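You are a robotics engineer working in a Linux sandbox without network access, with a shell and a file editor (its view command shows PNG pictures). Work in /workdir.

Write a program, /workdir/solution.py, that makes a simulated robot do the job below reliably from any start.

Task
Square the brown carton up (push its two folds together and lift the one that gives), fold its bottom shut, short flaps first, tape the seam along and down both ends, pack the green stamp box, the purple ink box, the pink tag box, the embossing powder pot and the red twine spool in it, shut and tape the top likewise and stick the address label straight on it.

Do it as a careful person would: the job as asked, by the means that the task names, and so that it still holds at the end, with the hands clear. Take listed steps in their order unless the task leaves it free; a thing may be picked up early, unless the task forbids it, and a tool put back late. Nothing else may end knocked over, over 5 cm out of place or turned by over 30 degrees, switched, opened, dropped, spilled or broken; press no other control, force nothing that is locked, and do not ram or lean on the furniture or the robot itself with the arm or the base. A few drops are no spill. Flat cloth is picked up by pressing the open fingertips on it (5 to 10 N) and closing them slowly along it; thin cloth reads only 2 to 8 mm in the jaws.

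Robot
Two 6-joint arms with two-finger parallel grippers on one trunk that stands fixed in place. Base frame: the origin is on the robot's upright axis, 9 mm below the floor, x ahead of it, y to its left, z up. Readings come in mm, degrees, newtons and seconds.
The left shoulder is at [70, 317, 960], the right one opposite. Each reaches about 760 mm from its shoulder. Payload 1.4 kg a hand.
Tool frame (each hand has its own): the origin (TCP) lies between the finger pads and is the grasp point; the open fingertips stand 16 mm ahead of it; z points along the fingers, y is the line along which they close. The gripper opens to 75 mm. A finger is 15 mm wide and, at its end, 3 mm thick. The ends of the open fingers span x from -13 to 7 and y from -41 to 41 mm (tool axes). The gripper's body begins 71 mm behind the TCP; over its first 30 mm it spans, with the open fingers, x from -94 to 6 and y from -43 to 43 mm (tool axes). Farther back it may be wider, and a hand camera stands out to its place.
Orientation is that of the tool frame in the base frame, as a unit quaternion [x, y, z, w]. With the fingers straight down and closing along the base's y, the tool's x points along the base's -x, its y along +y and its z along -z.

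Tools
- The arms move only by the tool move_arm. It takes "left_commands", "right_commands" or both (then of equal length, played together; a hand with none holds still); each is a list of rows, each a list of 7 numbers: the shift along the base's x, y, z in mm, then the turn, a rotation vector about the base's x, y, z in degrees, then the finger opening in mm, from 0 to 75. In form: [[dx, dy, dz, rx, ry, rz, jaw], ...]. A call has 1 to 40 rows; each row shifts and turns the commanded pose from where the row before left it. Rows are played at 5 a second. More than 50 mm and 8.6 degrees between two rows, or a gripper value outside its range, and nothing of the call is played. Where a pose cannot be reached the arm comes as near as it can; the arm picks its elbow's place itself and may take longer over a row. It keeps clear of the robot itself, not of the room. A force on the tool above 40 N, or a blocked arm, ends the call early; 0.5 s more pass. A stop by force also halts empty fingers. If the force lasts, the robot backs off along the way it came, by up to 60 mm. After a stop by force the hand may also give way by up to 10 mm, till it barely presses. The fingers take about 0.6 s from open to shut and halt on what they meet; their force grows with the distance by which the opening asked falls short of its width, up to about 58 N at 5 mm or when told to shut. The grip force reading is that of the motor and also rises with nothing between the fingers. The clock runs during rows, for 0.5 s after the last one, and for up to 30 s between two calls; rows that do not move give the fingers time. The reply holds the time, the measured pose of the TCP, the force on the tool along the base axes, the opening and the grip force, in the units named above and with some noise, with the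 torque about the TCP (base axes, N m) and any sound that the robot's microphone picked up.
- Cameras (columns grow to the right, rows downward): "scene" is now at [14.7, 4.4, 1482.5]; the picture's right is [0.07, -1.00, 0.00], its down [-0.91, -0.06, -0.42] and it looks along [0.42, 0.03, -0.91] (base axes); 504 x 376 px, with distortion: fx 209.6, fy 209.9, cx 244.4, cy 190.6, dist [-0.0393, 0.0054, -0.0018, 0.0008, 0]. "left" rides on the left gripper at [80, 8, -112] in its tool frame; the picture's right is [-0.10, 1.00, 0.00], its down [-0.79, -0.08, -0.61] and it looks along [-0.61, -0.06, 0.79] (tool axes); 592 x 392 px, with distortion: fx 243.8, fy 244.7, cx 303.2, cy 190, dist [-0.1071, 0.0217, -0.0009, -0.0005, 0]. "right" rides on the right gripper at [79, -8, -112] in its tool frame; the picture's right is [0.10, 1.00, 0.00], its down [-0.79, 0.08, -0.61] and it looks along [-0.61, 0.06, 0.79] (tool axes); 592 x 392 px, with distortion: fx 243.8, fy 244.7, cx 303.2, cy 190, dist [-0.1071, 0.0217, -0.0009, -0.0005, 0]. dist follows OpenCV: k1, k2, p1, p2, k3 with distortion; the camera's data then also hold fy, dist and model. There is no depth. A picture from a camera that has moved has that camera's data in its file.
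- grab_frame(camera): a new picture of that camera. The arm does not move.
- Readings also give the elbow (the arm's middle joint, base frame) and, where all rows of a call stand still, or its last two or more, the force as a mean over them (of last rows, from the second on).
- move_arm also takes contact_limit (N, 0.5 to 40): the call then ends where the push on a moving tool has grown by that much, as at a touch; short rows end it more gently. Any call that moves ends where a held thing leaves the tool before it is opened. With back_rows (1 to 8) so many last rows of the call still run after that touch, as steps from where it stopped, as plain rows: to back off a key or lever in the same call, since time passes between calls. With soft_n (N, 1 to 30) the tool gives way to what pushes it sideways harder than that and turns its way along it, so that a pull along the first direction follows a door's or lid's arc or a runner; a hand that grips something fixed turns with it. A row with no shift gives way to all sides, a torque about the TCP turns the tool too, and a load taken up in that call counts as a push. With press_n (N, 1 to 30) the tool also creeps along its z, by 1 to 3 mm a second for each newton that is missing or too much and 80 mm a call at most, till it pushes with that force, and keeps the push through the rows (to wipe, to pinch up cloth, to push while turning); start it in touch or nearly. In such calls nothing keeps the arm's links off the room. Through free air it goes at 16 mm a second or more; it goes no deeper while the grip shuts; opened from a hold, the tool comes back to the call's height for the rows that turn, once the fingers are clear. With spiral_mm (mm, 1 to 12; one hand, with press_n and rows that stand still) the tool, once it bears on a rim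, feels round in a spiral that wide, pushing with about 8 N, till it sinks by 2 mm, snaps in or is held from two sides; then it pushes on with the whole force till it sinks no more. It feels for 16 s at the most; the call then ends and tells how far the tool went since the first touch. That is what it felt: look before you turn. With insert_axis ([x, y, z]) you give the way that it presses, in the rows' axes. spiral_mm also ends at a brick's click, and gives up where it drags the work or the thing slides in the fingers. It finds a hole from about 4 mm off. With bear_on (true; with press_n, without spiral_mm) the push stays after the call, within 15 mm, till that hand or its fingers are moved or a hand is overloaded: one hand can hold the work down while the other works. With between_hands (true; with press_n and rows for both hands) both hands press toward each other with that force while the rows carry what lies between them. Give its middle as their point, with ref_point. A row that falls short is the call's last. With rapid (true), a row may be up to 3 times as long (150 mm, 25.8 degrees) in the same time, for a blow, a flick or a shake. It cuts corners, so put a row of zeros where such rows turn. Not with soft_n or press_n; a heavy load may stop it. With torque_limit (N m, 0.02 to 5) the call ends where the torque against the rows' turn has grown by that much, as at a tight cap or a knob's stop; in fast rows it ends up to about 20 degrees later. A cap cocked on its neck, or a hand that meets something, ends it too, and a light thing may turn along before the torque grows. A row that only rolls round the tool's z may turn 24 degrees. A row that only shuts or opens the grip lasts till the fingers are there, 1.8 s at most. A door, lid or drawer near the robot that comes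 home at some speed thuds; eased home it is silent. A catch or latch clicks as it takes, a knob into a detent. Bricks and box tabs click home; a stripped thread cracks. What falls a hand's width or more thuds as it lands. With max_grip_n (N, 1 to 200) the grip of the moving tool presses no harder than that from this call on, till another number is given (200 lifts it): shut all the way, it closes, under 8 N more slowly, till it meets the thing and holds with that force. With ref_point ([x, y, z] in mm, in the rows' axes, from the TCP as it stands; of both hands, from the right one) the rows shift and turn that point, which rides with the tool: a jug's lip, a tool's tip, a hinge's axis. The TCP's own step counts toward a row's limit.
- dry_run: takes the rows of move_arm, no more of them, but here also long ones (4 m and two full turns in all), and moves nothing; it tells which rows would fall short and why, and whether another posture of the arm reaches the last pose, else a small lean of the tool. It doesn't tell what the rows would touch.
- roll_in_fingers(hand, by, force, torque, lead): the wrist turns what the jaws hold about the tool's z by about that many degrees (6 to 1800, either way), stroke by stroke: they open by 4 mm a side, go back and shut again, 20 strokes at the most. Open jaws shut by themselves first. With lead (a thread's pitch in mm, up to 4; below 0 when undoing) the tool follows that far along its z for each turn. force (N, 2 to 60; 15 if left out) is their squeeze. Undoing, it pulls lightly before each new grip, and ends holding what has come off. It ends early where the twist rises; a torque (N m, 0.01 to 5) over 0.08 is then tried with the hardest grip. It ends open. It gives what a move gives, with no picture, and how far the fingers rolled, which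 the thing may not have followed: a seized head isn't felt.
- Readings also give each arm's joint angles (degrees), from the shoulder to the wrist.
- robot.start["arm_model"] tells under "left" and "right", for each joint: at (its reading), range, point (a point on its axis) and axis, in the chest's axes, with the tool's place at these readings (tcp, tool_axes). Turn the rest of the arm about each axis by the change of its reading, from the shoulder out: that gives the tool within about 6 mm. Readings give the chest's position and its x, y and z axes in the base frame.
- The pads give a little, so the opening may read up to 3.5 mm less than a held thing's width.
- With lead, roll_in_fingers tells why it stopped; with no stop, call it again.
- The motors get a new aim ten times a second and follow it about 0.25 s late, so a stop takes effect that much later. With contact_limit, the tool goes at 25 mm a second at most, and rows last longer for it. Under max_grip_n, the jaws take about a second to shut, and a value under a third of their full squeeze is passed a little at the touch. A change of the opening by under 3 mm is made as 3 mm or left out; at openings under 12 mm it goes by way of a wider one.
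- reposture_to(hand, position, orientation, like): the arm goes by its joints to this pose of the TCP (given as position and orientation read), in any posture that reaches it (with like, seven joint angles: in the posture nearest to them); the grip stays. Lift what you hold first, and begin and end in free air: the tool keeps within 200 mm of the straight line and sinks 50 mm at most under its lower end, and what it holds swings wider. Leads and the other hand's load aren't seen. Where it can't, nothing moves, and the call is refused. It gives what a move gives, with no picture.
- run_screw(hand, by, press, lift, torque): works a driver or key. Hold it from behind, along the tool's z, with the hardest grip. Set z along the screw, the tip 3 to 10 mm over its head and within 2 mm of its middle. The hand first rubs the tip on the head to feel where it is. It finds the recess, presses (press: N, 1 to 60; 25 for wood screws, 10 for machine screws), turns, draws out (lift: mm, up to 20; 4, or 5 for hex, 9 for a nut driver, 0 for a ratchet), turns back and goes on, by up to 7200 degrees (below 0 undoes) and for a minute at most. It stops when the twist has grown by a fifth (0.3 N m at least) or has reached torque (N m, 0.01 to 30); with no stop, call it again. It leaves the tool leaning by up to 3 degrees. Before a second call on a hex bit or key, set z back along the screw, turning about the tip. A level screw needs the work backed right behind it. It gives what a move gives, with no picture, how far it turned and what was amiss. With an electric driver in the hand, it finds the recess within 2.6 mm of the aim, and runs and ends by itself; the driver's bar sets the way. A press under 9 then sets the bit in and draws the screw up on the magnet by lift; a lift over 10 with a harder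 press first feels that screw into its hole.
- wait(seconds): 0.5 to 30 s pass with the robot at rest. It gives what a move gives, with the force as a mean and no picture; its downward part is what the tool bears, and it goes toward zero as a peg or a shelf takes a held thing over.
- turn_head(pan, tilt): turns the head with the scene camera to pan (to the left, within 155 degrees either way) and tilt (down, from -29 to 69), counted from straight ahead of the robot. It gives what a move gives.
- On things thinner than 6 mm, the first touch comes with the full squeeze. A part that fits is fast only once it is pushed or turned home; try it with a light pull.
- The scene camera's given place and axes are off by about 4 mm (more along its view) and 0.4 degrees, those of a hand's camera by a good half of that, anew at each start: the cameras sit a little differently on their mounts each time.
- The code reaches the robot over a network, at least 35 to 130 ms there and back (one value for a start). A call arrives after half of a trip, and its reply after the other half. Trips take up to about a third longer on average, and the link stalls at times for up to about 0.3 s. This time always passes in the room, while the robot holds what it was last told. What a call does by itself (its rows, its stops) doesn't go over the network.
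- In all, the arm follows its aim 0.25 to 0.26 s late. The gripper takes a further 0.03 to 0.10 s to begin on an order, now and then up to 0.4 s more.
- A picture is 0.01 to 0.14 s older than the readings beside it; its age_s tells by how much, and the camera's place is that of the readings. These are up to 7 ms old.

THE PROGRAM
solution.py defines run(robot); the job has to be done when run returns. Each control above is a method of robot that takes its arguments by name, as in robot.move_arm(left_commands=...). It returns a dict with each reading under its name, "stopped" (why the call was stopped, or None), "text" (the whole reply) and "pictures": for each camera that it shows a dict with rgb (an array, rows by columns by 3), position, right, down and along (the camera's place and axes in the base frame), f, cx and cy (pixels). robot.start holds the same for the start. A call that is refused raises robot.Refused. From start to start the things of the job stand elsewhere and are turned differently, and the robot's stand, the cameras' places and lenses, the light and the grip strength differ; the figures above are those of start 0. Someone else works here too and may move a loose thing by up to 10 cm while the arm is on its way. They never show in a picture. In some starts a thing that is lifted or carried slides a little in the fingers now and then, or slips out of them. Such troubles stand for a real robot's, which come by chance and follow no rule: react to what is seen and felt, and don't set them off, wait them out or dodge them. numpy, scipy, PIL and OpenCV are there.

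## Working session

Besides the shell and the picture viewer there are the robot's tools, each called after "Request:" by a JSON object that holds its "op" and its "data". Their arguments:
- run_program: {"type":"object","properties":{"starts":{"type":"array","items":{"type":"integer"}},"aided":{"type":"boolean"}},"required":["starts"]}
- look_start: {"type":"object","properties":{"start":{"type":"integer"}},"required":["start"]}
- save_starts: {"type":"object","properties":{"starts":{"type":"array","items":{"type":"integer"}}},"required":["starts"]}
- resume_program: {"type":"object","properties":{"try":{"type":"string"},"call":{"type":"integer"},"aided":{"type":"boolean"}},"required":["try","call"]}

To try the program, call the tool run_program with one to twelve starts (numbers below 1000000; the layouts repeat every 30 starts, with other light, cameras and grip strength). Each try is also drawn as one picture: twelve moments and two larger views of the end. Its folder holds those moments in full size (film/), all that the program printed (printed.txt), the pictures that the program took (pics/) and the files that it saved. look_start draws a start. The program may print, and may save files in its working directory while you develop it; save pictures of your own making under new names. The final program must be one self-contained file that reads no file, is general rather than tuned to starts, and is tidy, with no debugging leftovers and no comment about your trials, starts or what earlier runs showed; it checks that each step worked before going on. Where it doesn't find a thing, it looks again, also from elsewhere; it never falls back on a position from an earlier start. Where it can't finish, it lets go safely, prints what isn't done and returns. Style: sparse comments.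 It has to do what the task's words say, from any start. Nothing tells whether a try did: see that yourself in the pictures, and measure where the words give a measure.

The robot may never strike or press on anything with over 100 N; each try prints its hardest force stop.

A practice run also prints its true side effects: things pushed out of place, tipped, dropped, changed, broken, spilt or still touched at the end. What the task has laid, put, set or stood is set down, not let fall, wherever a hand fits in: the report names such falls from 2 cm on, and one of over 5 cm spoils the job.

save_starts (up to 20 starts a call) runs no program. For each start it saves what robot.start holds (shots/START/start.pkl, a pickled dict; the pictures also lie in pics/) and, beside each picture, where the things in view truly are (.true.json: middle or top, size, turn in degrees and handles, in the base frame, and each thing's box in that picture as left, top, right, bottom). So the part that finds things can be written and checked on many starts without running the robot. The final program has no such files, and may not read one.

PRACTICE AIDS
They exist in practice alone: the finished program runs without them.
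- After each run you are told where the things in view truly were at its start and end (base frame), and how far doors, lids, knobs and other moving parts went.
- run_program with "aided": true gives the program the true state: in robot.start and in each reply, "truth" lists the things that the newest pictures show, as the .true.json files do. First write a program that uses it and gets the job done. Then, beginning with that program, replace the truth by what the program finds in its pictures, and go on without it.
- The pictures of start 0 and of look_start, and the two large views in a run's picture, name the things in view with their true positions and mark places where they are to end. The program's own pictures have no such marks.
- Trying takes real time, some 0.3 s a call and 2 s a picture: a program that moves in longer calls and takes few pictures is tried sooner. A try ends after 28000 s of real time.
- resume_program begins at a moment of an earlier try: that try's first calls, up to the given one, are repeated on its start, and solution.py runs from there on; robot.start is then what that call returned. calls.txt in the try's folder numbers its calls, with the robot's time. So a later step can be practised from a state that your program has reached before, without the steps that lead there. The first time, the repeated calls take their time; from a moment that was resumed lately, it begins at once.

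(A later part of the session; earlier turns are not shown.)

```bash
cd /workdir && cat dev/lg.sh dev.sh dev/x2.py dev/x3.py; ls runs 2>/dev/null | tail; ls | grep 068
```

```text
#!/usr/bin/env python3
"""lg.sh RUN STEP [starts] : compact logs from that step on (env TO=n stop, W width, G=regex keep, V=regex drop)"""
import sys,glob,re,os
R,S,*N=sys.argv[1:]; E=os.environ.get
for d in [d for n in N or ['*'] for d in sorted(glob.glob(f'/workdir/runs/{R}_*start{n}'))]:
    print('==',d.split('start')[-1]); on=False; out=[]
    for l in open(d+'/log.txt'):
        m=re.search(r'STEP (\d+)',l)
        if m: on=int(S)<=int(m[1])<int(E('TO',99))
        if not on or l[0] in ' \n' or 'Traceback' in l or not re.search(E('G','.'),l) or re.search(E('V','^$'),l): continue
        l=re.sub(r' t\d+ +',' ',l.rstrip()); l=re.sub(r' d \[[^]]*\]|fit carton |np.float64','',l).replace(' ]',']').replace(', ',',')
        l=re.sub(r'-?\d+\.\d(?!\d)|-?\d\d+\.\d\d',lambda m:str(round(float(m[0]))),l)
        if ' crack ' in l: print('%s:%s/%s'%tuple(l.split()[2:5]),end=' ')
        else: print(l[:int(E('W',150))])
#!/bin/bash
# dev.sh UNTIL [run step] : builds a development solution.py; with run+step it embeds that state and prints the call to resume from
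cd /workdir; R='""'
if [ -n "$2" ]; then R=$(python3 -c "
import base64,zlib;print(repr(base64.b64encode(zlib.compress(open('runs/$2/state$3.pkl','rb').read())).decode()))")
OMP_NUM_THREADS=1 python3 -c "
exec(open('dev/lib.py').read()); print('resume at call',load('runs/$2/state$3.pkl')[1])"; fi
echo "RESUME=$R" > /tmp/res.py; ./build.py /tmp/res.py "UNTIL=$1" dev/hooks.py $EXTRA
# practice: let the gun / goods go on purpose to exercise the recovery
def _let_go(self, arm, R, jaw, dz=0):
    p = apply(arm.goal @ inv(arm.grasp), ROLL if arm is self.right else 0 * X)
    self.go(arm, pose(p + dz * Z, R) @ pose(-p) @ arm.goal, speed=20)
    self.robot.move_arm(**{arm.name + '_commands': [[0] * 6 + [jaw]] * 5}); arm.jaw = jaw
    e = self.lose(arm); self.call('wait', seconds=1); log('DROP'); return e
def _drops(self):
    for roll in (0, -70, 75, 'swing', -100, 30):
        self.insist(self.take_gun)
        if roll == 'swing':
            self.go(self.right, shifted(self.right.goal, 50 * Z), max_grip_n=5); self.call('wait', seconds=2); self.grip(self.right, 0, max_grip_n=200)
            log('SWING'); self.gauge(self.right, 'scene', self.right)
        else: _let_go(self, self.right, rot(self.gun_home[:3, 0], roll), 70)
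        self.insist(self.return_gun)
        log('BACK')
_steps = Job.steps
Job.steps = lambda self: _steps(self)[:4] + [('drops', partial(_drops, self))]
# practice: let the gun / goods go on purpose to exercise the recovery
def _let_go(self, arm, R, jaw, dz=0):
    p = apply(arm.goal @ inv(arm.grasp), ROLL if arm is self.right else 0 * X)
    self.go(arm, pose(p + dz * Z, R) @ pose(-p) @ arm.goal, speed=20)
    self.robot.move_arm(**{arm.name + '_commands': [[0] * 6 + [jaw]] * 5}); arm.jaw = jaw
    e = self.lose(arm); self.call('wait', seconds=1); log('DROP'); return e
_pick = Packing.pick
def _pick2(self, thing, *a):
    t = _pick(self, thing, *a)
    if thing.name not in _D:
        _D[thing.name] = 1; b = self.left.bearing(self.left.goal[:3, 3])
        raise _let_go(self, self.left, rot(rot(Z, b) @ Y, -70), 75, -25)
    return t
Packing.pick = _pick2
066_start42
066_start43
066_start44
066_start45
067_start27
067_start41
067_start42
068_start27
068_start41
068_start42
```

```bash
cd /workdir && cat src/i_tape.py
```

```text
# ---------------------------------------------------------------- taping

ROLL, ROLLER, ROLLER_RADIUS = vec(129, 26, 0), vec(234.5, -32.5, 0), 12
GUN_GRASP = pose((48, 0, -4), rot(Y, -35) @ DOWN)
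GUN_GRIPS = [(GUN_GRASP, 21)]
GUN_GRIPS += [(pose(R=rot(X, roll)) @ pose((x, 0, 6), rot(Y, tilt) @ rot(Z, turn) @ DOWN), 35 if roll % 180 else 21)
              for roll, x, tilt, turn in grid((0, 90, 180, 270), (20, 42), (-35, -18, 0, 18, 35), (0, 180))]
GUN_GRIPS += [(pose(ROLL, rot(X, 90) @ rot(Y, tilt) @ rot(Z, turn) @ DOWN) @ pose(-30 * Z), 53)
              for tilt, turn in grid(range(0, 360, 20), (0, 180))]
GUN_CORNERS = tape_gun((0, 0, 0, 0)).corners
END = HALF_LENGTH + BOARD / 2
TAIL = 58


def gun_at(along, up, pitch):
    return tip_at((along, 0, up), rot(Y, pitch) @ rot(X, 90), ROLLER)


def holder_at(arm, across, up):
    return tip_at((-74, across, up), level(arm, -90, 28))


def brace_at(arm, out):
    return tip_at((END + 1 + out, 0, -25), level(arm, -112, 14))


def taped(view, F, seam):
    """Whether the picture is more strongly coloured along the seam than on the bare card beside it."""
    points = apply(F, seam[:, None] + grid([0], (-12, 12, -48, 48), [0]))
    gain = lookup(view.colours.strength, view.project(points)) @ vec(1, 1, -1, -1) / 2
    seen = view.sees(points).all(1)
    log("  taped", seen.mean(), 100 * gain[seen])
    return np.sum(gain[seen] > 0.15) >= 0.7 * seen.sum()


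class Taping(Handling):
    gun_home, gun_rests = None, True

    def along(self):
        """The frame on the carton's top whose x runs along the seam, away from the right arm."""
        F = self.carton.frame
        F[2, 3] = self.carton.rim
        return F if abs(wrap(heading(F) - self.right.bearing(F[:3, 3]))) < 90 else turned(F, 180)

    def awkwardness(self, poses, jaw, wanted=6):
        q, margin = self.right.kin.solve(poses)
        return lack(self.right.room(q, self.obstacles(self.gun) + [self.top], jaw=jaw, bare=True), wanted) + 3 * lack(margin, 5)

    def near_home(self, steps):
        """Places for the gun at these steps from its home, and the price of each."""
        places = self.gun_home @ frame(*(steps + (95, 0, 0, 0)).T) @ pose(-95 * X)
        crowding = lack(clearance(carried(places, as_balls(GUN_CORNERS)), self.obstacles(self.gun)), 10)
        return places, norm(steps / (20, 20, 1, 14)) ** 2 + steps.any(1) * crowding

    def choose_home(self):
        """Where the gun lies, or a little farther off if the handle is too near the robot for the working grasp."""
        self.gun_home = self.gun.frame
        if self.awkwardness(self.gun_home @ GUN_GRASP, 56, 2):
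            places, cost = self.near_home(grid(range(0, 100, 4), range(-20, 21, 10), [0], range(-22, 23, 2)))
            self.gun_home = places[(cost + 4 * self.awkwardness(places @ GUN_GRASP, 56, 12)).argmin()]
            log("  shift gun", inv(self.gun.frame) @ self.gun_home)

    def plan_laying(self, grasp, width):
        """The price, the gun's pose and how it then lies: flat, tilted so that it settles, or else on its roll for a new grip."""
        if self.awkwardness(self.gun_home @ grasp, width + 20, 0) < 10:
            return 0, self.gun_home, 0
        ways = [((roll / 7) ** 2, pose(R=rot(X, roll)), 0) for roll in (0, 15, -15, 25, -25, 35, -35, 45, -45)]
        (places, prices), plans = self.near_home(grid((0, 50, 100), (0, -40, 40), [0], range(-90, 91, 15))), []
        for price, tilt, lie in ways + [(90, GUN_RESTS[1] @ pose(R=rot(X, -8)), 1)]:
            poses = places @ shifted(tilt, -(29 + apply(tilt, GUN_CORNERS)[:, 2].min()) * Z)
            cost = price + prices + self.awkwardness(poses @ grasp, width + 20, 9)
            plans.append((cost.min(), poses[cost.argmin()], lie))
        return min(plans, key=lambda plan: plan[0])

    def choose_grip(self):
        if self.gun_home is None or self.gun_rests and norm((self.gun.frame - self.gun_home)[:2, 3]) > 20:
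            self.choose_home()
        body, costs = self.gun.frame @ GUN_RESTS[self.gun.lie], []
        for grasp, width in GUN_GRIPS:
            jaw = min(width + 35, 75)
            cost = self.awkwardness(body @ grasp, jaw, 6 if costs else 2)
            if not costs and not cost:
                return grasp, width
            if cost < 300:
                hand = self.right.kin.balls(self.right.kin.solve(body @ grasp)[0], jaw)
                cost += lack(clearance(hand, self.gun.solids), -5) + self.plan_laying(grasp, width)[0] + (grasp[0, 3] < 30) * 5
            costs.append(cost if cost < 300 else cost + 1000)
        log("  grip", np.argmin(costs), min(costs))
        if min(costs) > 300:
            raise Failed("the tape gun lies out of reach")
        return GUN_GRIPS[np.argmin(costs)]

    def lift_gun(self):
        def hover():
            self.gun_grip = grasp, width = self.choose_grip()
            right.jaw = min(width + 35, 75)
            return {right: shifted(gun.frame @ GUN_RESTS[gun.lie] @ grasp, 95 * Z)}

        right, gun = self.right, self.gun
        self.approach(gun, hover, "scene", right, jaw=None)
        (grasp, width), jaw = self.gun_grip, right.jaw
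        T, self.gun_rests = gun.frame @ GUN_RESTS[gun.lie] @ grasp, False
        self.go(right, shifted(T, 50 * Z), speed=20)
        self.settle(right, times=1)
        if not (self.go(right, T, speed=10) and -6 < self.grip(right, 0, max_grip_n=200) - width < 4):
            self.grip(right, jaw)
            self.go(right, shifted(T, 95 * Z), speed=16)
            gun.lost = True
            raise Failed("the tape gun cannot be gripped")
        gun.lay(0)
        right.hold(gun, grasp, ROLLER, (vec(105, 10, 0), 4))
        self.go(right, T, shifted(T, 110 * Z), speed=16)
        self.gauge(right, "scene", right)

    def put_gun(self):
        """If it has swung down in the fingers, its nose lands first and the table turns it back."""
        def plan():
            swung = norm(turn_between(right.grasp, grasp)) > 12
            held = pose(right.grasp[:3, 3], grasp[:3, :3]) if swung else right.grasp
            return place @ held, swung * place[:3, :3] @ (8, 0, 40)

        right, gun, (grasp, width) = self.right, self.gun, self.gun_grip
        price, place, lie = self.plan_laying(grasp, width)
        log("  laying", price, place[:3, 3], to_rotvec(place[:3, :3]), lie)
        T, extra = plan()
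        self.reach({right: shifted(T, 90 * Z + extra * (4, 4, 1.2))})
        self.gauge(right, "scene", right)
        T, extra = plan()
        self.go(right, shifted(T, 18 * Z + extra), speed=7 if extra.any() else 18)
        self.go(right, shifted(T, -3 * Z), speed=5)
        gun.values = vec(*place[:2, 3], self.gun_home[2, 3], heading(place))
        right.release()
        gun.lay(lie)
        gun.lost = extra.any() or norm(turn_between(place, self.gun_home)) + norm((place - self.gun_home)[:2, 3]) > 1
        self.gun_rests = not gun.lost
        self.go(right, T)
        self.grip(right, min(width + 30, 75))
        self.go(right, shifted(T, -70 * T[:3, 2] * (abs(T[2, 1]) > 0.3)), speed=12)
        self.go(right, shifted(right.goal, 110 * Z), speed=22)

    def take_gun(self):
        """A gun that has fallen, swung in the fingers or lies too near the robot is first laid right."""
        for _ in range(5):
            if not self.right.thing:
                self.lift_gun()
            if self.gun_sits():
                return
            self.put_gun()
        raise Failed("the tape gun cannot be held for taping")

    def gun_sits(self):
        grasp = self.right.grasp
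        return norm(turn_between(grasp, GUN_GRASP)) < 12 and norm((grasp - GUN_GRASP)[:3, 3]) < 18

    def check_gun(self, *cameras):
        if self.gauge(self.right, *cameras) < 0.25 or not self.gun_sits():
            self.put_gun()
            raise Failed("the tape gun has moved in the fingers")

    def return_gun(self):
        for _ in range(5):
            if self.gun_rests:
                return
            if not self.right.thing:
                self.lift_gun()
            self.put_gun()
        raise Failed("the tape gun cannot be put back")

    def roller(self, F, along, up, pitch, force=NO_FORCE):
        return F @ gun_at(along, up, pitch) @ self.right.grasp, F[:3, :3] @ force

    def tape_top(self, start):
        """Rolls tape from this point of the seam to its near end; the left hand keeps loose flaps down meanwhile."""
        def hover():
            F = self.along()
            return {right: self.roller(F, start, 120 if loose else 70, 42)[0],
                    left: F @ (holder_at(left, -42, 90) if loose else shifted(brace_at(left, 40), 30 * Z))}

        (left, right), loose = self.arms, self.carton.flaps[1::2].min() < 62
        self.approach(self.carton, hover, "scene", left)
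        self.check_gun("scene", right)
        if not self.faces(*self.stance, (28, 11)):
            raise Failed("the carton has moved")
        F = self.along()
        if loose:
            self.go(left, F @ holder_at(left, -42, 60), (F @ holder_at(left, -42, 25), -3 * Z),
                    (F @ holder_at(left, -30, 3), -8 * Z), speed=9)
            log("  holder", apply(inv(F), left.tip))
        self.go(right, self.roller(F, start, 36, 42), speed=18)
        self.settle(right, times=1)
        self.go(right, self.roller(F, start, ROLLER_RADIUS, 42, -4 * Z),
                *[self.roller(F, u, ROLLER_RADIUS, 42, -11 * Z) for u in (start, start - 30)], speed=5)
        log("  tack", apply(inv(F), right.tip), self.heard)
        if loose:
            self.go(left, F @ holder_at(left, -30, 8), F @ holder_at(left, 0, 20), F @ holder_at(left, 130, 40), speed=25)
        self.go(right, *[self.roller(F, u, ROLLER_RADIUS, 38, -8 * Z) for u in (start - 45, 8 - END)], speed=8)
        log("  end", apply(inv(F), right.tip))
        self.go(right, *[self.roller(F, 8 - END, up, 38) for up in (ROLLER_RADIUS, 24)], self.roller(F, -END - 28, 18, 35), speed=10)
        self.carton.flaps[:] = 89

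    def tape_end(self):
        """Rolls the tape down the near wall, which the left hand backs, till it is heard to unwind; then tilts the blade onto it."""
        def press(*stages):
            self.move({right: [self.roller(track, wall, up, pitch, push * X) for up, pitch, push in stages],
                       left: [(F @ brace_at(left, 0), -push * (F[:3, 0] + 0.35 * Z)) for _, _, push in stages]}, 4, 3)
            log("  wall", stages[-1], apply(inv(F), right.tip), apply(inv(F), left.tip), self.heard)

        (left, right), F, wall = self.arms, self.along(), -END - ROLLER_RADIUS
        self.reach({left: F @ brace_at(left, 30), right: self.roller(F, wall - 16, 10, 33)[0]})
        for aside in -2, -13, 9:
            self.carton.fit(self.look("scene"), 60, 10)
            self.check_gun("scene")
            F = self.along()
            track, self.heard = F @ pose(aside * Y), ""
            self.move({left: [F @ brace_at(left, 4)], right: [self.roller(track, wall - 9, -25, 30)]}, 10)
            self.settle(right, times=1)
            press((-25, 30, 0), (-25, 30, 2), (-25, 30, 7), (-8, 30, 7), (-TAIL, 30, 7))
            if self.heard.count("rip") > 1:
                break
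            press((-TAIL, 30, 0))
            self.move({left: [F @ brace_at(left, 15)], right: [self.roller(track, wall - 12, up, 30) for up in (-TAIL, -15)]}, 10)
        else:
            self.go(right, self.roller(track, wall - 9, -TAIL, 32), speed=10)
        press((-TAIL, 32, 5), (-TAIL, 56, 5), (-TAIL, 56, 0))
        self.move({left: [F @ brace_at(left, 30), F @ shifted(brace_at(left, 40), vec(0, 90, 70))],
                   right: [self.roller(F, wall - 25, 5 - TAIL, 50), self.roller(F, wall - 15, 50, 45)]}, 18)

    def tape(self):
        """Two strips overlap on the seam; each ends down one wall, so the carton is turned round between them."""
        (left, right), carton = self.arms, self.carton
        poses = [(right, gun_at(*at) @ GUN_GRASP) for at in ((92, 36, 42), (-140, 10, 33), (-136, -TAIL, 30), (-125, -TAIL, 56))]
        poses += [(left, T) for T in (holder_at(left, -42, 3), brace_at(left, 5))]
        place = self.best_place(poses, right.bearing(self.station[:3, 3]) - 9)
        for first in True, False:
            yaw = carton.values[3]
            self.stance = yaw + wrap(heading(place) - yaw, 180) - 180 * (not first), place[:3, 3]
            self.face(*self.stance, (14, 5))
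            self.insist(self.tape_strip, first)
            self.insist(self.return_gun)

    def tape_strip(self, first):
        right = self.right
        if not self.faces(*self.stance, (28, 11)):
            self.return_gun()
            self.face(*self.stance, (14, 5))
        self.take_gun()
        self.tape_top(END - 16 if first else -50)
        self.tape_end()
        self.reach({right: shifted(self.gun_home @ right.grasp, 90 * Z)})
        self.find(self.carton, "scene", self.left, loose=(1, 3))
        F, (view,) = self.along(), self.look("scene")
        top, wall = grid(range(-95, 80 if first else 96, 10), [0], [2]), grid([-END], [0], range(-45, -10, 5))
        if not (taped(view, F, top) and taped(view, F, wall)):
            raise Failed("the tape does not stick")

    def turn_over(self):
        self.insist(self.lay_down)
        self.insist(self.set_upright)

    def lay_down(self):
        self.face_robot()
        if not self.roll((-55, 112), HALF_WIDTH + BOARD / 2, HALF_HEIGHT + FLAP, lying=True, bottom_shut=True):
            raise Failed("the carton does not tip onto its side")

    def set_upright(self):
        if not self.roll((-35, 83), HALF_HEIGHT + 4, HALF_WIDTH + BOARD / 2, lying=False, bottom_shut=True):
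            raise Failed("the carton does not tip onto its bottom")
```

```bash
cd /workdir && cat src/g_bench.py src/f_things.py
```

```text
# ---------------------------------------------------------------- the bench

PARKED = 0, -12, 75, 80, 55, 60
SURVEY = [(0, -5, 130, 45, 55, -70), (0, 35, 80, 70, 50, -100), (20, -10, 135, -5, 15, -95), (20, 0, 80, 60, 20, -90),
          (15, 35, 45, 70, -20, -65), (40, 0, 110, 35, -45, -100), (20, 35, 95, 15, -30, -95), (45, 15, 140, -25, -50, -55),
          (20, 10, 95, 50, 0, 0), (0, -20, 115, 65, 0, 0), (0, 25, 50, 80, 40, 20), (35, 10, 60, 75, -10, 40),
          (25, 45, 60, 65, -25, 65), (30, -5, 140, -5, -15, 90), (15, 35, 100, -10, 25, 55), (5, 5, 145, -30, 40, 80),
          (10, 30, 80, 25, 50, 100), (5, -10, 120, 35, 55, 90)]
ROBOT_BODY = [Solid(np.eye(4), (0, 0, 800), (304, 820, 150)), Solid(np.eye(4), (-20, 0, 1200), (130, 130, 800))]
FREE_DEPTH = 435


def table_edge(views, z, solids):
    """A frame on the table's front edge, with x pointing into the table; the edges of these solids don't count."""
    lines = grid(np.arange(170, 440, 4), np.arange(-25, 25.1, 0.5))
    (s, c), along, score = sincos(lines[:, 1:]), np.arange(-280, 420, 20), 0
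    bands = [np.stack([lines[:, :1] + depth * c - along * s, depth * s + along * c, 0 * along * c + z], -1) for depth in (-5, 5, 16)]
    for view in views:
        image = np.float32(np.where(view.clear, view.colours.light - view.colours.strength, np.nan))
        outside, inside, farther = (lookup(image, view.project(band)) for band in bands)
        bare = np.min([solid.entry(view.eye, bands[1]) for solid in solids] + [ROBOT_BODY[0].entry(view.eye, bands[0] - 6 * X)], 0) > 1
        score += np.nan_to_num(bare * np.clip(inside - outside - abs(inside - farther), 0, 0.25)).mean(1)
    x, yaw = lines[score.argmax()]
    return frame(x, 0, z, yaw)


class Bench(Bot):
    """The robot with what it knows of the table and the things on it."""

    def __init__(self, robot):
        super().__init__(robot)
        self.things, self.fixed, self.top = [], ROBOT_BODY, Solid(np.eye(4), (700, 0, 720), (1000, 2000, 200))

    @property
    def carton(self):
        return self.things[0]

    def look(self, *cameras):
        names = [getattr(camera, "name", camera) for camera in cameras or ("scene", *self.arms)]
        return [View(self, name, self.call("grab_frame", camera=name)["pictures"][name]) for name in names]

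    def obstacles(self, *ignored):
        ignored += self.left.thing, self.right.thing
        return self.fixed + [solid for thing in self.things if thing not in ignored for solid in thing.bulk]

    def reach(self, goals, jaw=None):
        if not self.travel(goals, self.fixed + [self.top], self.obstacles()[len(self.fixed):], jaw):
            self.move({arm: [shifted(arm.goal, 40 * Z)] for arm in goals}, 10)
            if not self.travel(goals, self.fixed + [self.top], self.obstacles()[len(self.fixed):], jaw, 0.4):
                raise Failed("the arm was stopped on its way")

    def reach_both(self, goal_of, jaw=0):
        self.reach({arm: goal_of(arm) for arm in self.arms}, jaw)

    def park(self, *arms):
        self.reach({arm: arm.kin.fk(arm.mirrored(PARKED)) for arm in arms or self.arms})

    def search(self, *guesses):
        """The guess that fits best when the arms are out of the way; the head turns if none does."""
        self.both(lambda arm: [shifted(arm.goal, 70 * Z)], speed=20)
        self.park()
        for pan in 0, 25, -25:
            self.call("turn_head", pan=pan, tilt=55)
            views = self.look()
            self.call("turn_head", pan=0, tilt=55)
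            found = [guess for guess in guesses if guess.fit_anyhow(views)]
            if found:
                return max(found, key=lambda guess: guess.score)
        raise Failed(f"the {guesses[0].name} is not to be seen")

    def find(self, thing, *cameras, **options):
        if not thing.fit(self.look(*cameras), **options):
            self.search(thing)

    def approach(self, thing, hover, *cameras, jaw=0):
        """Brings the hands near a thing, and follows it if it turns out to lie elsewhere."""
        if thing.lost:
            self.search(thing)
        for _ in range(4):
            before = thing.frame
            self.reach(hover(), jaw)
            if not thing.fit(self.look(*cameras)):
                self.search(thing)
                self.reach(hover(), jaw)
            if norm((thing.frame - before)[:2, 3]) < 12 and norm(turn_between(before, thing.frame)) < 6:
                return
        raise Failed(f"the {thing.name} does not stay in place")

    def gauge(self, arm, *cameras, droop=2):
        """Measures how the held thing lies in the fingers; False if it isn't seen there."""
        def lie(slip):
            return T @ pose(slip[:3], from_rotvec(slip[3:])) @ inv(arm.grasp)

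        def shape(slip):
            return arm.thing.parts(lie(slip))

        views, T, fits = self.look(*cameras), arm.pose, {}
        for turn in sorted(range(-49, 50, 7), key=abs):
            slip = refine(views, shape, vec(0, 0, 0, 0, turn, 0), vec(5, 1, 5, droop, 5, 2), 7)
            fits[agreement(views, shape(slip))] = slip
            if len(fits) > 2 and max(fits) > 0.44:
                break
        log("  gauge", max(fits), fits[max(fits)]); snap(views, shape(fits[max(fits)]))
        if max(fits) > 0.33:
            arm.hold_as(inv(lie(fits[max(fits)])) @ T)
        return max(fits)

    def insist(self, action, *arguments):
        for last in False, False, False, True:
            try:
                return action(*arguments)
            except Failed as trouble:
                log("  TROUBLE", trouble)
                if last:
                    raise

    def depth(self, points):
        return apply(inv(self.edge), points[..., :3])[..., 0]

    def survey(self):
        self.call("turn_head", pan=0, tilt=55)
        views = []
        for posture in SURVEY:
            self.reach_both(lambda arm: arm.kin.fk(arm.mirrored(posture)))
            views += self.look(*self.arms)
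        self.park()
        views += self.look()
        calibrate(self, views)
        for arm in self.arms:
            arm.goal = arm.pose
            arm.track = arm.kin.solve(arm.goal)[0]
        self.take_stock(views)

    def take_stock(self, views):
        def best_for(thing, count):
            corners = np.vstack([solid.corners for solid in thing.solids])
            return sorted(views, key=lambda v: v.sees(corners) @ ((corners - v.eye)[:, 2] / norm(corners - v.eye) ** 2))[:count]

        def discover(thing, first, reach):
            if not thing.fit(first, reach, 180) and not thing.fit(best_for(thing, 6), reach + 80, 180):
                raise Failed(f"the {thing.name} is not to be seen")
            self.things.append(thing)
            return thing

        def measure(thing):
            thing.values = refine(best_for(thing, 8), thing.shape, thing.values, thing.spread + (0, 0, 8, 0), 5)

        scene, self.things = [view for view in views if not view.arm], []
        self.flat = flat = discover(Thing("carton", flat_shape, (460, 80, 740, -90), 14), scene, 300)
        flat.skew = 88
        measure(flat)
        if slit_darkness(best_for(flat, 8), flat.frame, 30) > slit_darkness(best_for(flat, 8), flat.frame, -30):
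            flat.values[3] += 180
        measure(flat)
        x, y, self.table = flat.values[:3]
        self.gun = discover(tape_gun((x - 80, y - 300, self.table + 29, 0)), scene, 220)
        self.feeder = discover(Thing("label feeder", feeder_shape, (x + 40, y - 460, self.table + 76, 0), 10), scene, 220)
        self.tray = discover(Thing("tray", tray_shape, (x, y + 350, self.table, 0), 12), scene, 240)
        on_tray, close = self.tray.values + (0, 0, 6, 0), scene + best_for(self.tray, 3)
        self.goods = [discover(thing, close, 150) for thing in goods(on_tray)]
        for thing in self.gun, self.feeder:
            measure(thing)
        self.fence(table_edge(scene + best_for(flat, 3), self.table, flat.solids + self.tray.solids))

    def fence(self, edge):
        """Keeps the arms off the table, its far part and whatever lies beyond the label feeder."""
        self.edge, side = edge, apply(inv(edge), self.feeder.values[:3])[1] - 160
        self.top = Solid(edge, (500, 0, -100), (1000, 3000, 200))
        self.fixed = ROBOT_BODY + [Solid(edge @ pose(FREE_DEPTH * X, rot(Y, 12)), (100, 0, 150), (200, 3000, 400)),
                                   Solid(edge, (0, side - 100, 0), (3000, 200, 3000))]


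# ---------------------------------------------------------------- the things

BOARD, FLAP, HALF_LENGTH, HALF_WIDTH, HALF_HEIGHT = 3.2, 76, 106.6, 76.6, 50.5
GUN_RESTS = [pose(up * Z, rot(Y, pitch) @ rot(X, roll)) for up, pitch, roll in ((0, 0, 0), (3, -21, -90), (-12, -7, 90), (-3, 0, 180))]
DRUM_RESTS = [pose((-20, 0, 20), rot(Y, 90)), pose(39 * Z, rot(Y, 180))]


def flat_shape(T):
    """The flat carton about its middle on the table; the fold that gives is at +x."""
    lift = rot(Y, -2)
    panels = (T @ pose((-75, 0, 1.6)), 210), (T @ pose((105, 0, 4.2), lift), 150), \
             (T @ pose((-105, 0, 7.5), lift), 150), (T @ pose((75, 0, 10.1)), 210)
    return [Solid(P, (0, 0, 0), size) for P, length in panels
            for size in ((length, 101, BOARD), (length - 4, 253 if length > 200 else 246, BOARD))]


def slit_darkness(views, T, x):
    points = apply(T, grid((-110, -90, -70, 70, 90, 110), x + np.arange(-9, 10), [11])[:, (1, 0, 2)]).reshape(6, -1, 3)
    light = np.vstack([lookup(view.colours.light, view.project(points))[view.sees(points).all(1)] for view in views])
    return np.mean(np.median(light, 1) - light.min(1))


def gun_shape(T):
    """About the middle of the handle; x toward the roller, y toward the roll."""
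    return [Solid(T, (5, 0, 0), (130, 21, 35), "red"), Solid(T, (129, 26, 0), (110, 110, 48), "amber", DRUM),
            Solid(T, (129, 26, 0), (75, 75, 50), "red", DRUM), Solid(T, (234.5, -32.5, 0), (24, 24, 52), None, DRUM),
            Solid(T, (110, 21, -27), (110, 70, 5), None), Solid(T, (200, -15, 0), (50, 30, 50), None)]


def toppled(shape, rest, T):
    return shape(T @ rest)


def label_shape(T):
    return [Solid(T, (0, 0, 0), (114, 76, 0.4), "white")]


def feeder_shape(T):
    """About the label's middle; the end that stands out over the feeder is at -x."""
    return label_shape(T) + [Solid(T, (31, 0, -38.5), (108, 116, 75), "dark")]


def tray_shape(T):
    return [Solid(T, (0, 0, 5), (170, 280, 10))]


def box_shape(size, colour, T):
    length, width, height = size
    return [Solid(T, height / 2 * Z, size, colour + " white"), Solid(T, height * Z, (length, 0.38 * width, 0.3), colour)]


def plain_box_shape(size, colour, T):
    return [Solid(T, size[2] / 2 * Z, size, colour)]


def pot_shape(T):
    return [Solid(T, 14 * Z, (40, 40, 28), None, DRUM), Solid(T, 33 * Z, (41, 41, 10), "dark", DRUM)]


def spool_shape(T):
    return [Solid(T, 20 * Z, (37, 37, 34), "red", DRUM), Solid(T, 38.5 * Z, (40, 40, 3), "wood", DRUM)]


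def tape_gun(place):
    return Thing("tape gun", gun_shape, place, 10, 360, toppled=[partial(toppled, gun_shape, rest) for rest in GUN_RESTS[1:]])


def goods(place):
    """In the order of packing."""
    def box(name, *size):
        sides = [partial(plain_box_shape, vec(*size)[order], name.split()[0]) for order in ([0, 2, 1], [1, 2, 0], [0, 1, 2])]
        return Thing(name, partial(box_shape, size, name.split()[0]), place, 6, toppled=sides)

    def drum(name, shape, need):
        return Thing(name, shape, place, 5, 0, need, [partial(toppled, shape, rest) for rest in DRUM_RESTS])

    return [box("purple ink box", 70, 38, 26), box("pink tag box", 62, 42, 22), drum("embossing powder pot", pot_shape, 0.4),
            drum("red twine spool", spool_shape, 0.25), box("green stamp box", 66, 46, 30)]


class Carton(Thing):
    """The squared carton. Its x runs along the seam; its upper flaps are those at +x, +y, -x and -y."""

    def __init__(self, place, lying=True, bottom_shut=False):
        super().__init__("carton", None, (*place, 0, 0, 0, 0), 12, need=0.27)
        self.lying, self.bottom_shut, self.table = lying, bottom_shut, place[2]

    def shape(self, values):
        height = HALF_WIDTH * sincos(values[4])[1] + BOARD / 2 if self.lying else HALF_HEIGHT + (4 if self.bottom_shut else FLAP)
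        T, skew = frame(*values[:4]) @ pose(height * Z, rot(X, -90 * self.lying)), rot(Z, values[4])
        flaps, rest = [], []
        for i, angle in enumerate(values[5:]):
            wall = T @ pose(R=rot(Z, 90 * i)) @ (pose(skew @ X * HALF_WIDTH) if i % 2 else pose(X * HALF_LENGTH, skew))
            width, half = (210, HALF_HEIGHT) if i % 2 else (150, HALF_HEIGHT - BOARD)
            size = BOARD, width - 4, FLAP
            flaps.append(Solid(wall @ pose(half * Z, rot(Y, -angle)), FLAP / 2 * Z, size))
            rest.append(Solid(wall @ pose(-half * Z, rot(Y, 90 * self.bottom_shut)), -FLAP / 2 * Z, size))
            rest.append(Solid(wall, (0, 0, 0), (BOARD, width, 2 * half)))
        return flaps + rest

    @property
    def skew(self):
        return self.values[4]

    @property
    def flaps(self):
        return self.values[5:]

    @property
    def rim(self):
        return self.table + 2 * HALF_HEIGHT + (4 if self.bottom_shut else FLAP)

    @property
    def bulk(self):
        solids = self.solids
        corners = apply(inv(self.frame), np.vstack([solid.corners for solid in solids[4:]]))
        return solids[:4] + [Solid(self.frame, (corners.min(0) + corners.max(0)) / 2, np.ptp(corners, axis=0))]

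    def scan_flap(self, views, i):
        def score(angle):
            solids = self.shape(np.where(np.arange(9) == 5 + i, angle, self.values))
            outlines = [Outline(view, solids, 5, only=i) for view in views]
            return sum((o.support(2) - np.where(o.inner, 0.2, 0.35)).sum() for o in outlines) - abs(angle - self.flaps[i]) / 8

        self.flaps[i] = max(np.arange(-70, 96, 5), key=score)

    def fit(self, views, reach=110, turn=40, loose=()):
        self.spread = np.r_[10, 10, 1, 6, 1.5 if self.bottom_shut else 5, [10 if i in loose else 1.5 for i in range(4)]]
        before, self.values[2] = self.values, self.table
        if super().fit(views, reach, turn):
            for i in loose:
                self.scan_flap(views, i)
            self.values = refine(views, self.shape, self.values, self.spread, 3)
            self.score = agreement(views, self.solids)
        if self.score <= 0.39:
            self.values = before
        return self.score > 0.39
```

```bash
cd /workdir && V="tape gun NO|STEP|heard" W=120 dev/lg.sh 068 4
```

```text
== 27
129 fit tape gun ok 0.65 [289 -394 776 -13] [([289,-393,779],-13)]
136 gauge 0.65 [-2 0 0 0 0 -1]
139 DROP
146 fit tape gun ok 0.77 [276 -429 775 1]
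146 fit tape gun ok 0.59 [277 -432 777 25]
149 fit tape gun ok 0.63 [276 -427 776 1] [([275,-425,779],1)]
156 gauge 0.62 [0 0 4 0 0 0]
156 laying 0 [289 -395 777] [0 0 -13] 0
159 gauge 0.64 [0 -1 -1 1 0 -1]
165 BACK
168 fit tape gun ok 0.65 [292 -392 776 -14] [([292,-389,779],-14)]
175 gauge 0.63 [0 0 4 0 0 0]
178 DROP
180 !! {'right hand out of reach,approached as far as the arm can': 'row 23 (row 23: joint 4 at its end (1 is at the sho
187 fit tape gun ok 0.43 [349 -417 775 0]
187 grip 115 17
197 fit tape gun ok 0.43 [350 -416 774 -1]
197 grip 115 17
204 TROUBLE the tape gun cannot be gripped
211 fit tape gun ok 0.63 [330 -409 774 -3]
211 fit tape gun ok 0.45 [336 -423 770 3]
211 grip 115 17
214 fit tape gun ok 0.69 [328 -407 776 -3] [([330,-404,782],-4)]
221 gauge 0.63 [-3 1 1 0 0 0]
221 laying 17 [298 -356 804] [-25 3 -13] 0
224 gauge 0.58 [-3 0 -1 0 0 -1]
237 fit tape gun ok 0.79 [264 -409 775 -12]
237 fit tape gun ok 0.56 [267 -438 777 23]
237 grip 13 0.00
240 fit tape gun ok 0.64 [266 -409 775 -12] [([264,-406,779],-12)]
247 gauge 0.71 [-2 0 -1 2 0 0]
247 laying 0 [289 -395 777] [0 0 -13] 0
250 gauge 0.71 [0 -1 -1 0 1 0]
256 BACK
259 fit tape gun ok 0.66 [287 -395 776 -12] [([287,-393,779],-12)]
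266 gauge 0.69 [-3 -1 -1 0 -1 0]
269 DROP
286 TROUBLE the tape gun is not to be seen
303 TROUBLE the tape gun is not to be seen
320 TROUBLE the tape gun is not to be seen
337 TROUBLE the tape gun is not to be seen
<run_path>.Failed: the tape gun is not to be seen
== 41
129 fit tape gun ok 0.56 [397 -259 772 -8] [([399,-263,776],-8)]
136 gauge 0.65 [0 0 -2 1 -3 0]
139 DROP
146 fit tape gun ok 0.69 [394 -197 771 -45]
146 fit tape gun ok 0.45 [402 -186 773 -28]
149 fit tape gun ok 0.53 [395 -198 771 -45] [([394,-198,776],-45)]
156 gauge 0.38 [1 0 2 0 -2 0]
156 laying 0 [398 -263 772] [0 0 -7] 0
159 gauge 0.66 [-2 0 0 0 1 -1]
165 BACK
168 fit tape gun ok 0.63 [396 -267 772 -7] [([397,-270,776],-8)]
175 gauge 0.62 [-0 0 0 2 -2 0]
178 DROP
180 !! {'right hand out of reach,approached as far as the arm can': 'row 21 (row 21: joint 4 at its end (1 is at the sho
197 TROUBLE the tape gun is not to be seen
214 TROUBLE the tape gun is not to be seen
231 TROUBLE the tape gun is not to be seen
248 TROUBLE the tape gun is not to be seen
<run_path>.Failed: the tape gun is not to be seen
== 42
153 fit tape gun ok 0.43 [473 -152 752 16] [([476,-151,759],16)]
160 gauge 0.58 [-3 -2 -4 1 1 0]
163 DROP
170 fit tape gun ok 0.72 [499 -196 750 14]
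170 fit tape gun ok 0.49 [494 -185 752 32]
173 fit tape gun ok 0.60 [497 -196 752 14] [([501,-193,759],14)]
180 gauge 0.59 [3 -1 0 1 -1 0]
180 laying 0 [471 -152 753] [0 0 16] 0
183 gauge 0.62 [-4 0 3 1 3 0]
189 BACK
192 fit tape gun ok 0.46 [471 -151 752 17] [([474,-149,759],17)]
199 gauge 0.59 [0 -1 2 1 -1 0]
202 DROP
204 !! {'right hand out of reach,approached as far as the arm can': 'row 24 (row 24: joint 4 at its end (1 is at the sho
211 fit tape gun ok 0.62 [466 -179 751 33]
211 fit tape gun ok 0.47 [471 -180 750 35]
211 grip 31 14
214 fit tape gun ok 0.61 [465 -178 752 34] [([470,-176,762],33)]
220 TROUBLE the tape gun cannot be gripped
227 fit tape gun ok 0.60 [465 -173 749 31]
227 fit tape gun ok 0.48 [469 -175 750 34]
227 grip 31 14
230 fit tape gun ok 0.59 [462 -172 752 32] [([467,-170,762],31)]
236 TROUBLE the tape gun cannot be gripped
243 fit tape gun ok 0.61 [461 -167 750 29]
243 fit tape gun ok 0.50 [465 -168 750 31]
243 grip 31 14
246 fit tape gun ok 0.59 [459 -166 752 29] [([464,-164,762],29)]
252 TROUBLE the tape gun cannot be gripped
259 fit tape gun ok 0.58 [457 -159 751 26]
259 fit tape gun ok 0.49 [461 -161 751 28]
259 grip 31 14
262 fit tape gun ok 0.57 [456 -158 752 26] [([460,-156,762],26)]
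267 !! {'stopped': 'stopped in row 8 (right hand): the held thing left the tool; the commanded pose is now the measured 
267 TROUBLE the tape gun slipped out of the fingers
<run_path>.Failed: the tape gun slipped out of the fingers
```

```bash
cd /workdir && cat src/e_fit.py; ls runs/068_start27 runs/068_start27/film | head -50; ls runs/068_start27/pics | tail -5
```

```text
# ---------------------------------------------------------------- fitting shapes to pictures

HUES = {"brown": (33, 20, 0.19), "amber": (37, 16, 0.72), "red": (2, 15, 0.6),
        "green": (95, 32, 0.2), "purple": (-87, 24, 0.2), "pink": (-35, 22, 0.2)}
CUBE = np.array(list(itertools.product((-1, 1), repeat=3)), float)
DRUM = np.array([(*sincos(a), z) for a in range(0, 360, 12) for z in (-1, 1)])


def ramp(x, width):
    return np.clip(0.5 + x / width, 0, 1)


def grid(*ranges):
    return np.array(list(itertools.product(*ranges)), float)


def lookup(image, pixels, method=cv2.INTER_LINEAR):
    flat = np.float32(pixels).reshape(len(pixels), -1, 2)
    return cv2.remap(image, flat, None, method, borderMode=cv2.BORDER_REPLICATE).reshape(pixels.shape[:-1] + image.shape[2:])


class Colours(dict):
    """How much each pixel of a picture looks like a named colour, or any of several, from 0 to 1."""

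    def __init__(self, rgb):
        self.log = np.log(cv2.GaussianBlur(np.float32(rgb), (0, 0), 0.7) + 4)
        red, green, blue = np.moveaxis(self.log, -1, 0)
        chroma, light = red - (green + blue) / 2 + 0.866j * (green - blue), self.log.mean(-1)
        grey = (abs(chroma - 0.05) < 0.25) & (light >= np.percentile(light, 40))
        if grey.any():
            chroma -= np.median(chroma[grey].real) + 1j * np.median(chroma[grey].imag)
            light -= np.median(light[grey])
        self.hue, self.strength, self.light = np.angle(chroma, deg=True), abs(chroma), light

    def __missing__(self, name):
        if " " in name:
            image = np.max([self[part] for part in name.split()], 0)
        elif name == "wood":
            image = self["brown"] * ramp(self.light + 0.35, 0.9)
        elif name in HUES:
            hue, width, strength = HUES[name]
            image = ramp(width - abs(self.hue - hue), 10) * ramp(self.strength - strength, 0.14)
        else:
            shade = ramp(self.light + 0.05, 1.1) if name == "white" else ramp(-0.55 - self.light, 0.6)
            image = ramp(0.29 - self.strength, 0.15) * shade
        self[name] = np.float32(image)
        return self[name]


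class Solid:
    def __init__(self, T, centre, size, colour="brown", form=CUBE):
        self.pose, self.half, self.colour, self.form = T @ pose(centre), vec(*size) / 2, colour, form
        self.corners = apply(self.pose, form * self.half)

    def entry(self, eye, points):
        """How far along each line from the eye to a point the solid begins; infinite if it is missed."""
        back = inv(self.pose)
        half = self.half * (1 if self.form is CUBE else vec(0.85, 0.85, 1))
        origin, way = apply(back, eye), (points - eye) @ back[:3, :3].T + 1e-9
        near, far = ((-np.sign(way) * half - origin) / way).max(-1), ((np.sign(way) * half - origin) / way).min(-1)
        return np.where((near < far) & (far > 0), near, np.inf)

    def gap(self, balls):
        local = abs(apply(inv(self.pose), balls[..., :3]))
        if self.form is DRUM:
            local[..., 0], local[..., 1] = norm(local[..., :2]), 0
        outside = local - self.half
        return norm(np.maximum(outside, 0)) + np.minimum(outside.max(-1), 0) - balls[..., 3]


class Outline:
    """Points on the visible edges of some solids, and the edges that a picture has across each of them."""

    def __init__(self, view, solids, reach=None, only=None):
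        self.view = view
        corners, rows, first = np.vstack([solid.corners for solid in solids]), [], 0
        local = (corners - view.eye) @ axes(corners.mean(0) - view.eye, X + Y)
        flat = np.float32(500 * local[:, :2] / np.maximum(local[:, 2:], 1))
        for k, solid in enumerate(solids):
            hull = first + cv2.convexHull(flat[first:first + len(solid.corners)], returnPoints=False)[:, 0]
            first += len(solid.corners)
            for a, b in zip(hull, np.roll(hull, -1)) if solid.colour and only in (None, k) else ():
                n = round(norm(corners[a] - corners[b]) / np.clip(solid.half.max() / 10, 3, 7))
                rows += [(k, a, b, 2 * i + 1, 2 * n) for i in range(n)]
        owner, a, b, share, whole = np.array(rows, int).reshape(-1, 5).T
        edge = corners[b] - corners[a]
        points = corners[a] + edge * (share / whole)[:, None]
        outward = np.cross(edge, points - view.eye)
        outward /= norm(outward)[:, None]
        inner = np.zeros(len(points), bool)
        seen = view.sees(points) if reach else ~inner
        for k, solid in enumerate(solids):
            seen &= (owner == k) | (solid.entry(view.eye, points + 0.3 * outward) > 1)
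            alike = np.array([other.colour == solid.colour for other in solids])[owner]
            inner |= alike & np.isfinite(solid.entry(view.eye, points + 6 * outward))
        self.ends, self.share = (a[seen], b[seen]), (share / whole)[seen, None]
        self.outward, self.inner, self.owner, self.points = outward[seen], inner[seen], owner[seen], points[seen]
        if reach:
            self.pixel = norm(self.points - view.eye) / view.K[0, 0]
            self.offsets = np.linspace(-1, 1, 81) * (reach + 3 * self.pixel[:, None])
            self.strength = self.edges(solids, edge[seen] / norm(edge[seen])[:, None]) if seen.any() else self.offsets

    def edges(self, solids, along):
        view = self.view
        centre = view.project(self.points)[:, None]
        across, along = (view.project(self.points + way)[:, None] - centre for way in (self.outward, along))
        line = centre + self.offsets[..., None] * across
        across, along = across / norm(across)[..., None], along / norm(along)[..., None]
        steps = [side * lookup(view.colours.log, line + 0.7 * side * across + shift * along, cv2.INTER_CUBIC)
                 for side in (-1, 1) for shift in (-1.2, 0, 1.2)]
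        contrast = norm(sum(steps)) / 3
        sharp = contrast * np.exp(lookup(view.colours.light, line))
        peak = np.pad((sharp[:, 1:-1] > sharp[:, :-2]) & (sharp[:, 1:-1] >= sharp[:, 2:]), ((0, 0), (1, 1)))
        likely = np.zeros(contrast.shape)
        least = vec(*[0.5 if solid.colour == "wood" else 0.1 for solid in solids])[self.owner, None]
        for k in set(self.owner):
            own, image = self.owner == k, view.colours[solids[k].colour]
            likely[own] = lookup(image, (line - 2 * across)[own]) - lookup(image, (line + 2 * across)[own])
        likely = np.where(self.inner[:, None], 0.7 * (1 - abs(likely)), np.clip(1.5 * likely, least, 1))
        return peak * likely * contrast ** 2 / (contrast ** 2 + 0.1 ** 2)

    def shift(self, solids):
        corners = np.vstack([solid.corners for solid in solids])
        return dot((1 - self.share) * corners[self.ends[0]] + self.share * corners[self.ends[1]] - self.points, self.outward)

    def support(self, slack=1.5):
        return (self.strength * np.exp(-0.5 * (self.offsets / (slack + 0.6 * self.pixel[:, None])) ** 2)).max(1)


def refine(views, shape, guess, spread, slack=6):
    """The parameters near the guess with which the shape's edges lie on the pictures' edges."""
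    guess, spread = vec(*guess), vec(*spread) + 1e-6
    values = guess.copy()
    for slacks in ((slack, slack, slack * 0.7, slack * 0.5), (slack * 0.5, slack * 0.35, slack * 0.25, 1), (1, 0.8, 0.8)):
        solids = shape(values)
        outlines = [Outline(view, solids, 2.5 * slacks[0]) for view in views]
        nudged = [shape(values + 0.1 * step) for step in np.eye(len(values))]
        slopes = 10 * np.array([np.concatenate([o.shift(moved) for o in outlines]) for moved in nudged]).T
        offsets, strength, pixel = (np.concatenate([getattr(o, name) for o in outlines]) for name in ("offsets", "strength", "pixel"))
        change = 0 * values
        for wide in slacks:
            variance = wide ** 2 + (0.5 * pixel) ** 2
            pull = strength * np.exp(-0.5 * (offsets - (slopes @ change)[:, None]) ** 2 / variance[:, None])
            total = pull.sum(1)
            weighted = slopes.T * (0.2 * total / (total + 0.3) / variance)
            change = np.linalg.solve(weighted @ slopes + np.diag(spread ** -2),
                                     weighted @ (dot(pull, offsets) / (total + 1e-9)) + (guess - values) / spread ** 2)
        values = values + change
    return values


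def agreement(views, solids):
    """The share of the solids' silhouette that the pictures confirm, as a geometric mean over their colours."""
    outlines = [Outline(view, solids, 4) for view in views]
    support = np.concatenate([o.support()[~o.inner] for o in outlines])
    colours = np.array([solids[k].colour for o in outlines for k in o.owner[~o.inner]], str)
    shares = [support[colours == c].sum() / (np.sum(colours == c) + 6) for c in {solid.colour for solid in solids} if c]
    return np.prod(shares) ** (1 / len(shares))


class Thing:
    """Something whose place is kept as values (x, y, z, yaw and more) and found again in pictures."""

    def __init__(self, name, parts, values, step, period=180, need=0.4, toppled=()):
        self.name, self.values, self.step, self.need = name, vec(*values), step, need
        self.lies, self.lost = [(parts, period)] + [(shape, period or 360) for shape in toppled], False
        self.lay(0)

    def lay(self, lie):
        self.lie, (self.parts, self.period) = lie, self.lies[lie]
        self.spread = vec(10, 10, 3, 6 if self.period else 0)

    def shape(self, values):
        return self.parts(frame(*values[:4]))

    @property
    def frame(self):
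        return frame(*self.values[:4])

    @property
    def solids(self):
        return self.shape(self.values)

    bulk = solids

    @property
    def corners(self):
        return np.vstack([solid.corners for solid in self.parts(np.eye(4))])

    def moved(self, x, y, yaw):
        return self.values + np.pad([x, y, 0, yaw], (0, len(self.values) - 4))

    def contrast(self, view, solids, shifts):
        """For each shift, how much more the solids' colours show just inside their silhouette than just outside."""
        outline, shares = Outline(view, solids), []
        for colour in {solid.colour for solid in solids} - {None}:
            own = np.flatnonzero(np.array([solid.colour == colour for solid in solids])[outline.owner] & ~outline.inner)
            own = own[::1 + len(own) // 60]
            if len(own):
                image = np.where(view.clear, view.colours[colour], np.float32(np.nan))
                inside, outside = (lookup(image, view.project(shifts[:, None] + outline.points[own] + d * outline.outward[own]))
                                   for d in (-0.7 * self.step, 0.7 * self.step))
                shares.append(np.nan_to_num(inside * (1 - 0.7 * outside), nan=min(self.need - 0.05, 0.25)).mean(1))
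        return np.prod(shares, 0) ** (1 / max(len(shares), 1))

    def candidates(self, views, reach, turn):
        steps = self.step * np.arange(-(reach // self.step), reach // self.step + 1)
        shifts = grid(steps, steps, [0])
        radius = max(norm(solid.corners[:, :2] - self.values[:2]).max() for solid in self.solids)
        turn = min(turn, self.period / 2)
        yaws = np.linspace(-turn, turn, 1 + 2 * math.ceil(turn * radius / (90 * self.step)))
        scores = np.array([sum(self.contrast(view, self.shape(self.moved(0, 0, yaw)), shifts) for view in views) for yaw in yaws])
        yield self.values
        for _ in range(3):
            i, j = np.unravel_index(scores.argmax(), scores.shape)
            yield self.moved(*shifts[j, :2], yaws[i])
            scores[max(i - 1, 0):i + 2, norm(shifts - shifts[j]) < 1.5 * self.step] = -1

    def fit(self, views, reach=110, turn=40):
        """Looks for it near where it was; False, and nothing changed, if the pictures don't show it."""
        fits = [refine(views, self.shape, guess, self.spread, self.step / 2) for guess in self.candidates(views, reach, turn)]
        self.score, best = max((agreement(views, self.shape(values)), i) for i, values in enumerate(fits))
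        if self.score > self.need:
            self.values = fits[best]
        return self.score > self.need

    def fit_anyhow(self, views):
        """Looks for it far and wide, on any of its sides."""
        before, found = (self.lie, self.values), {}
        for lie in range(len(self.lies)):
            self.lay(lie)
            self.values = before[1]
            if self.fit(views, 200, 180):
                found[self.score - 0.08 * bool(lie)] = lie, self.values
        self.score = max(found, default=0)
        lie, self.values = found.get(self.score, before)
        self.lay(lie)
        self.lost &= not found
        return bool(found)


runs/068_start27:
calls.txt
f059_carton.jpg
f059_carton.pkl
f059_embossing.jpg
f059_embossing.pkl
f059_green.jpg
f059_green.pkl
f059_label.jpg
f059_label.pkl
f059_pink.jpg
f059_pink.pkl
f059_purple.jpg
f059_purple.pkl
f059_red.jpg
f059_red.pkl
f059_tape.jpg
f059_tape.pkl
f059_tray.jpg
f059_tray.pkl
f063_carton.jpg
f063_carton.pkl
f069_carton.jpg
f069_carton.pkl
f073_carton.jpg
f073_carton.pkl
f087_carton.jpg
f087_carton.pkl
f089_carton.jpg
f089_carton.pkl
f097_carton.jpg
f097_carton.pkl
f099_carton.jpg
f099_carton.pkl
f105_carton.jpg
f105_carton.pkl
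f109_carton.jpg
f109_carton.pkl
f120_carton.jpg
f120_carton.pkl
f126_carton.jpg
f126_carton.pkl
f129_tape.jpg
f129_tape.pkl
f146_tape.jpg
f146_tape.pkl
f149_tape.jpg
f149_tape.pkl
f168_tape.jpg
f168_tape.pkl
361_scene.png
362_left.json
362_left.png
363_right.json
363_right.png
```

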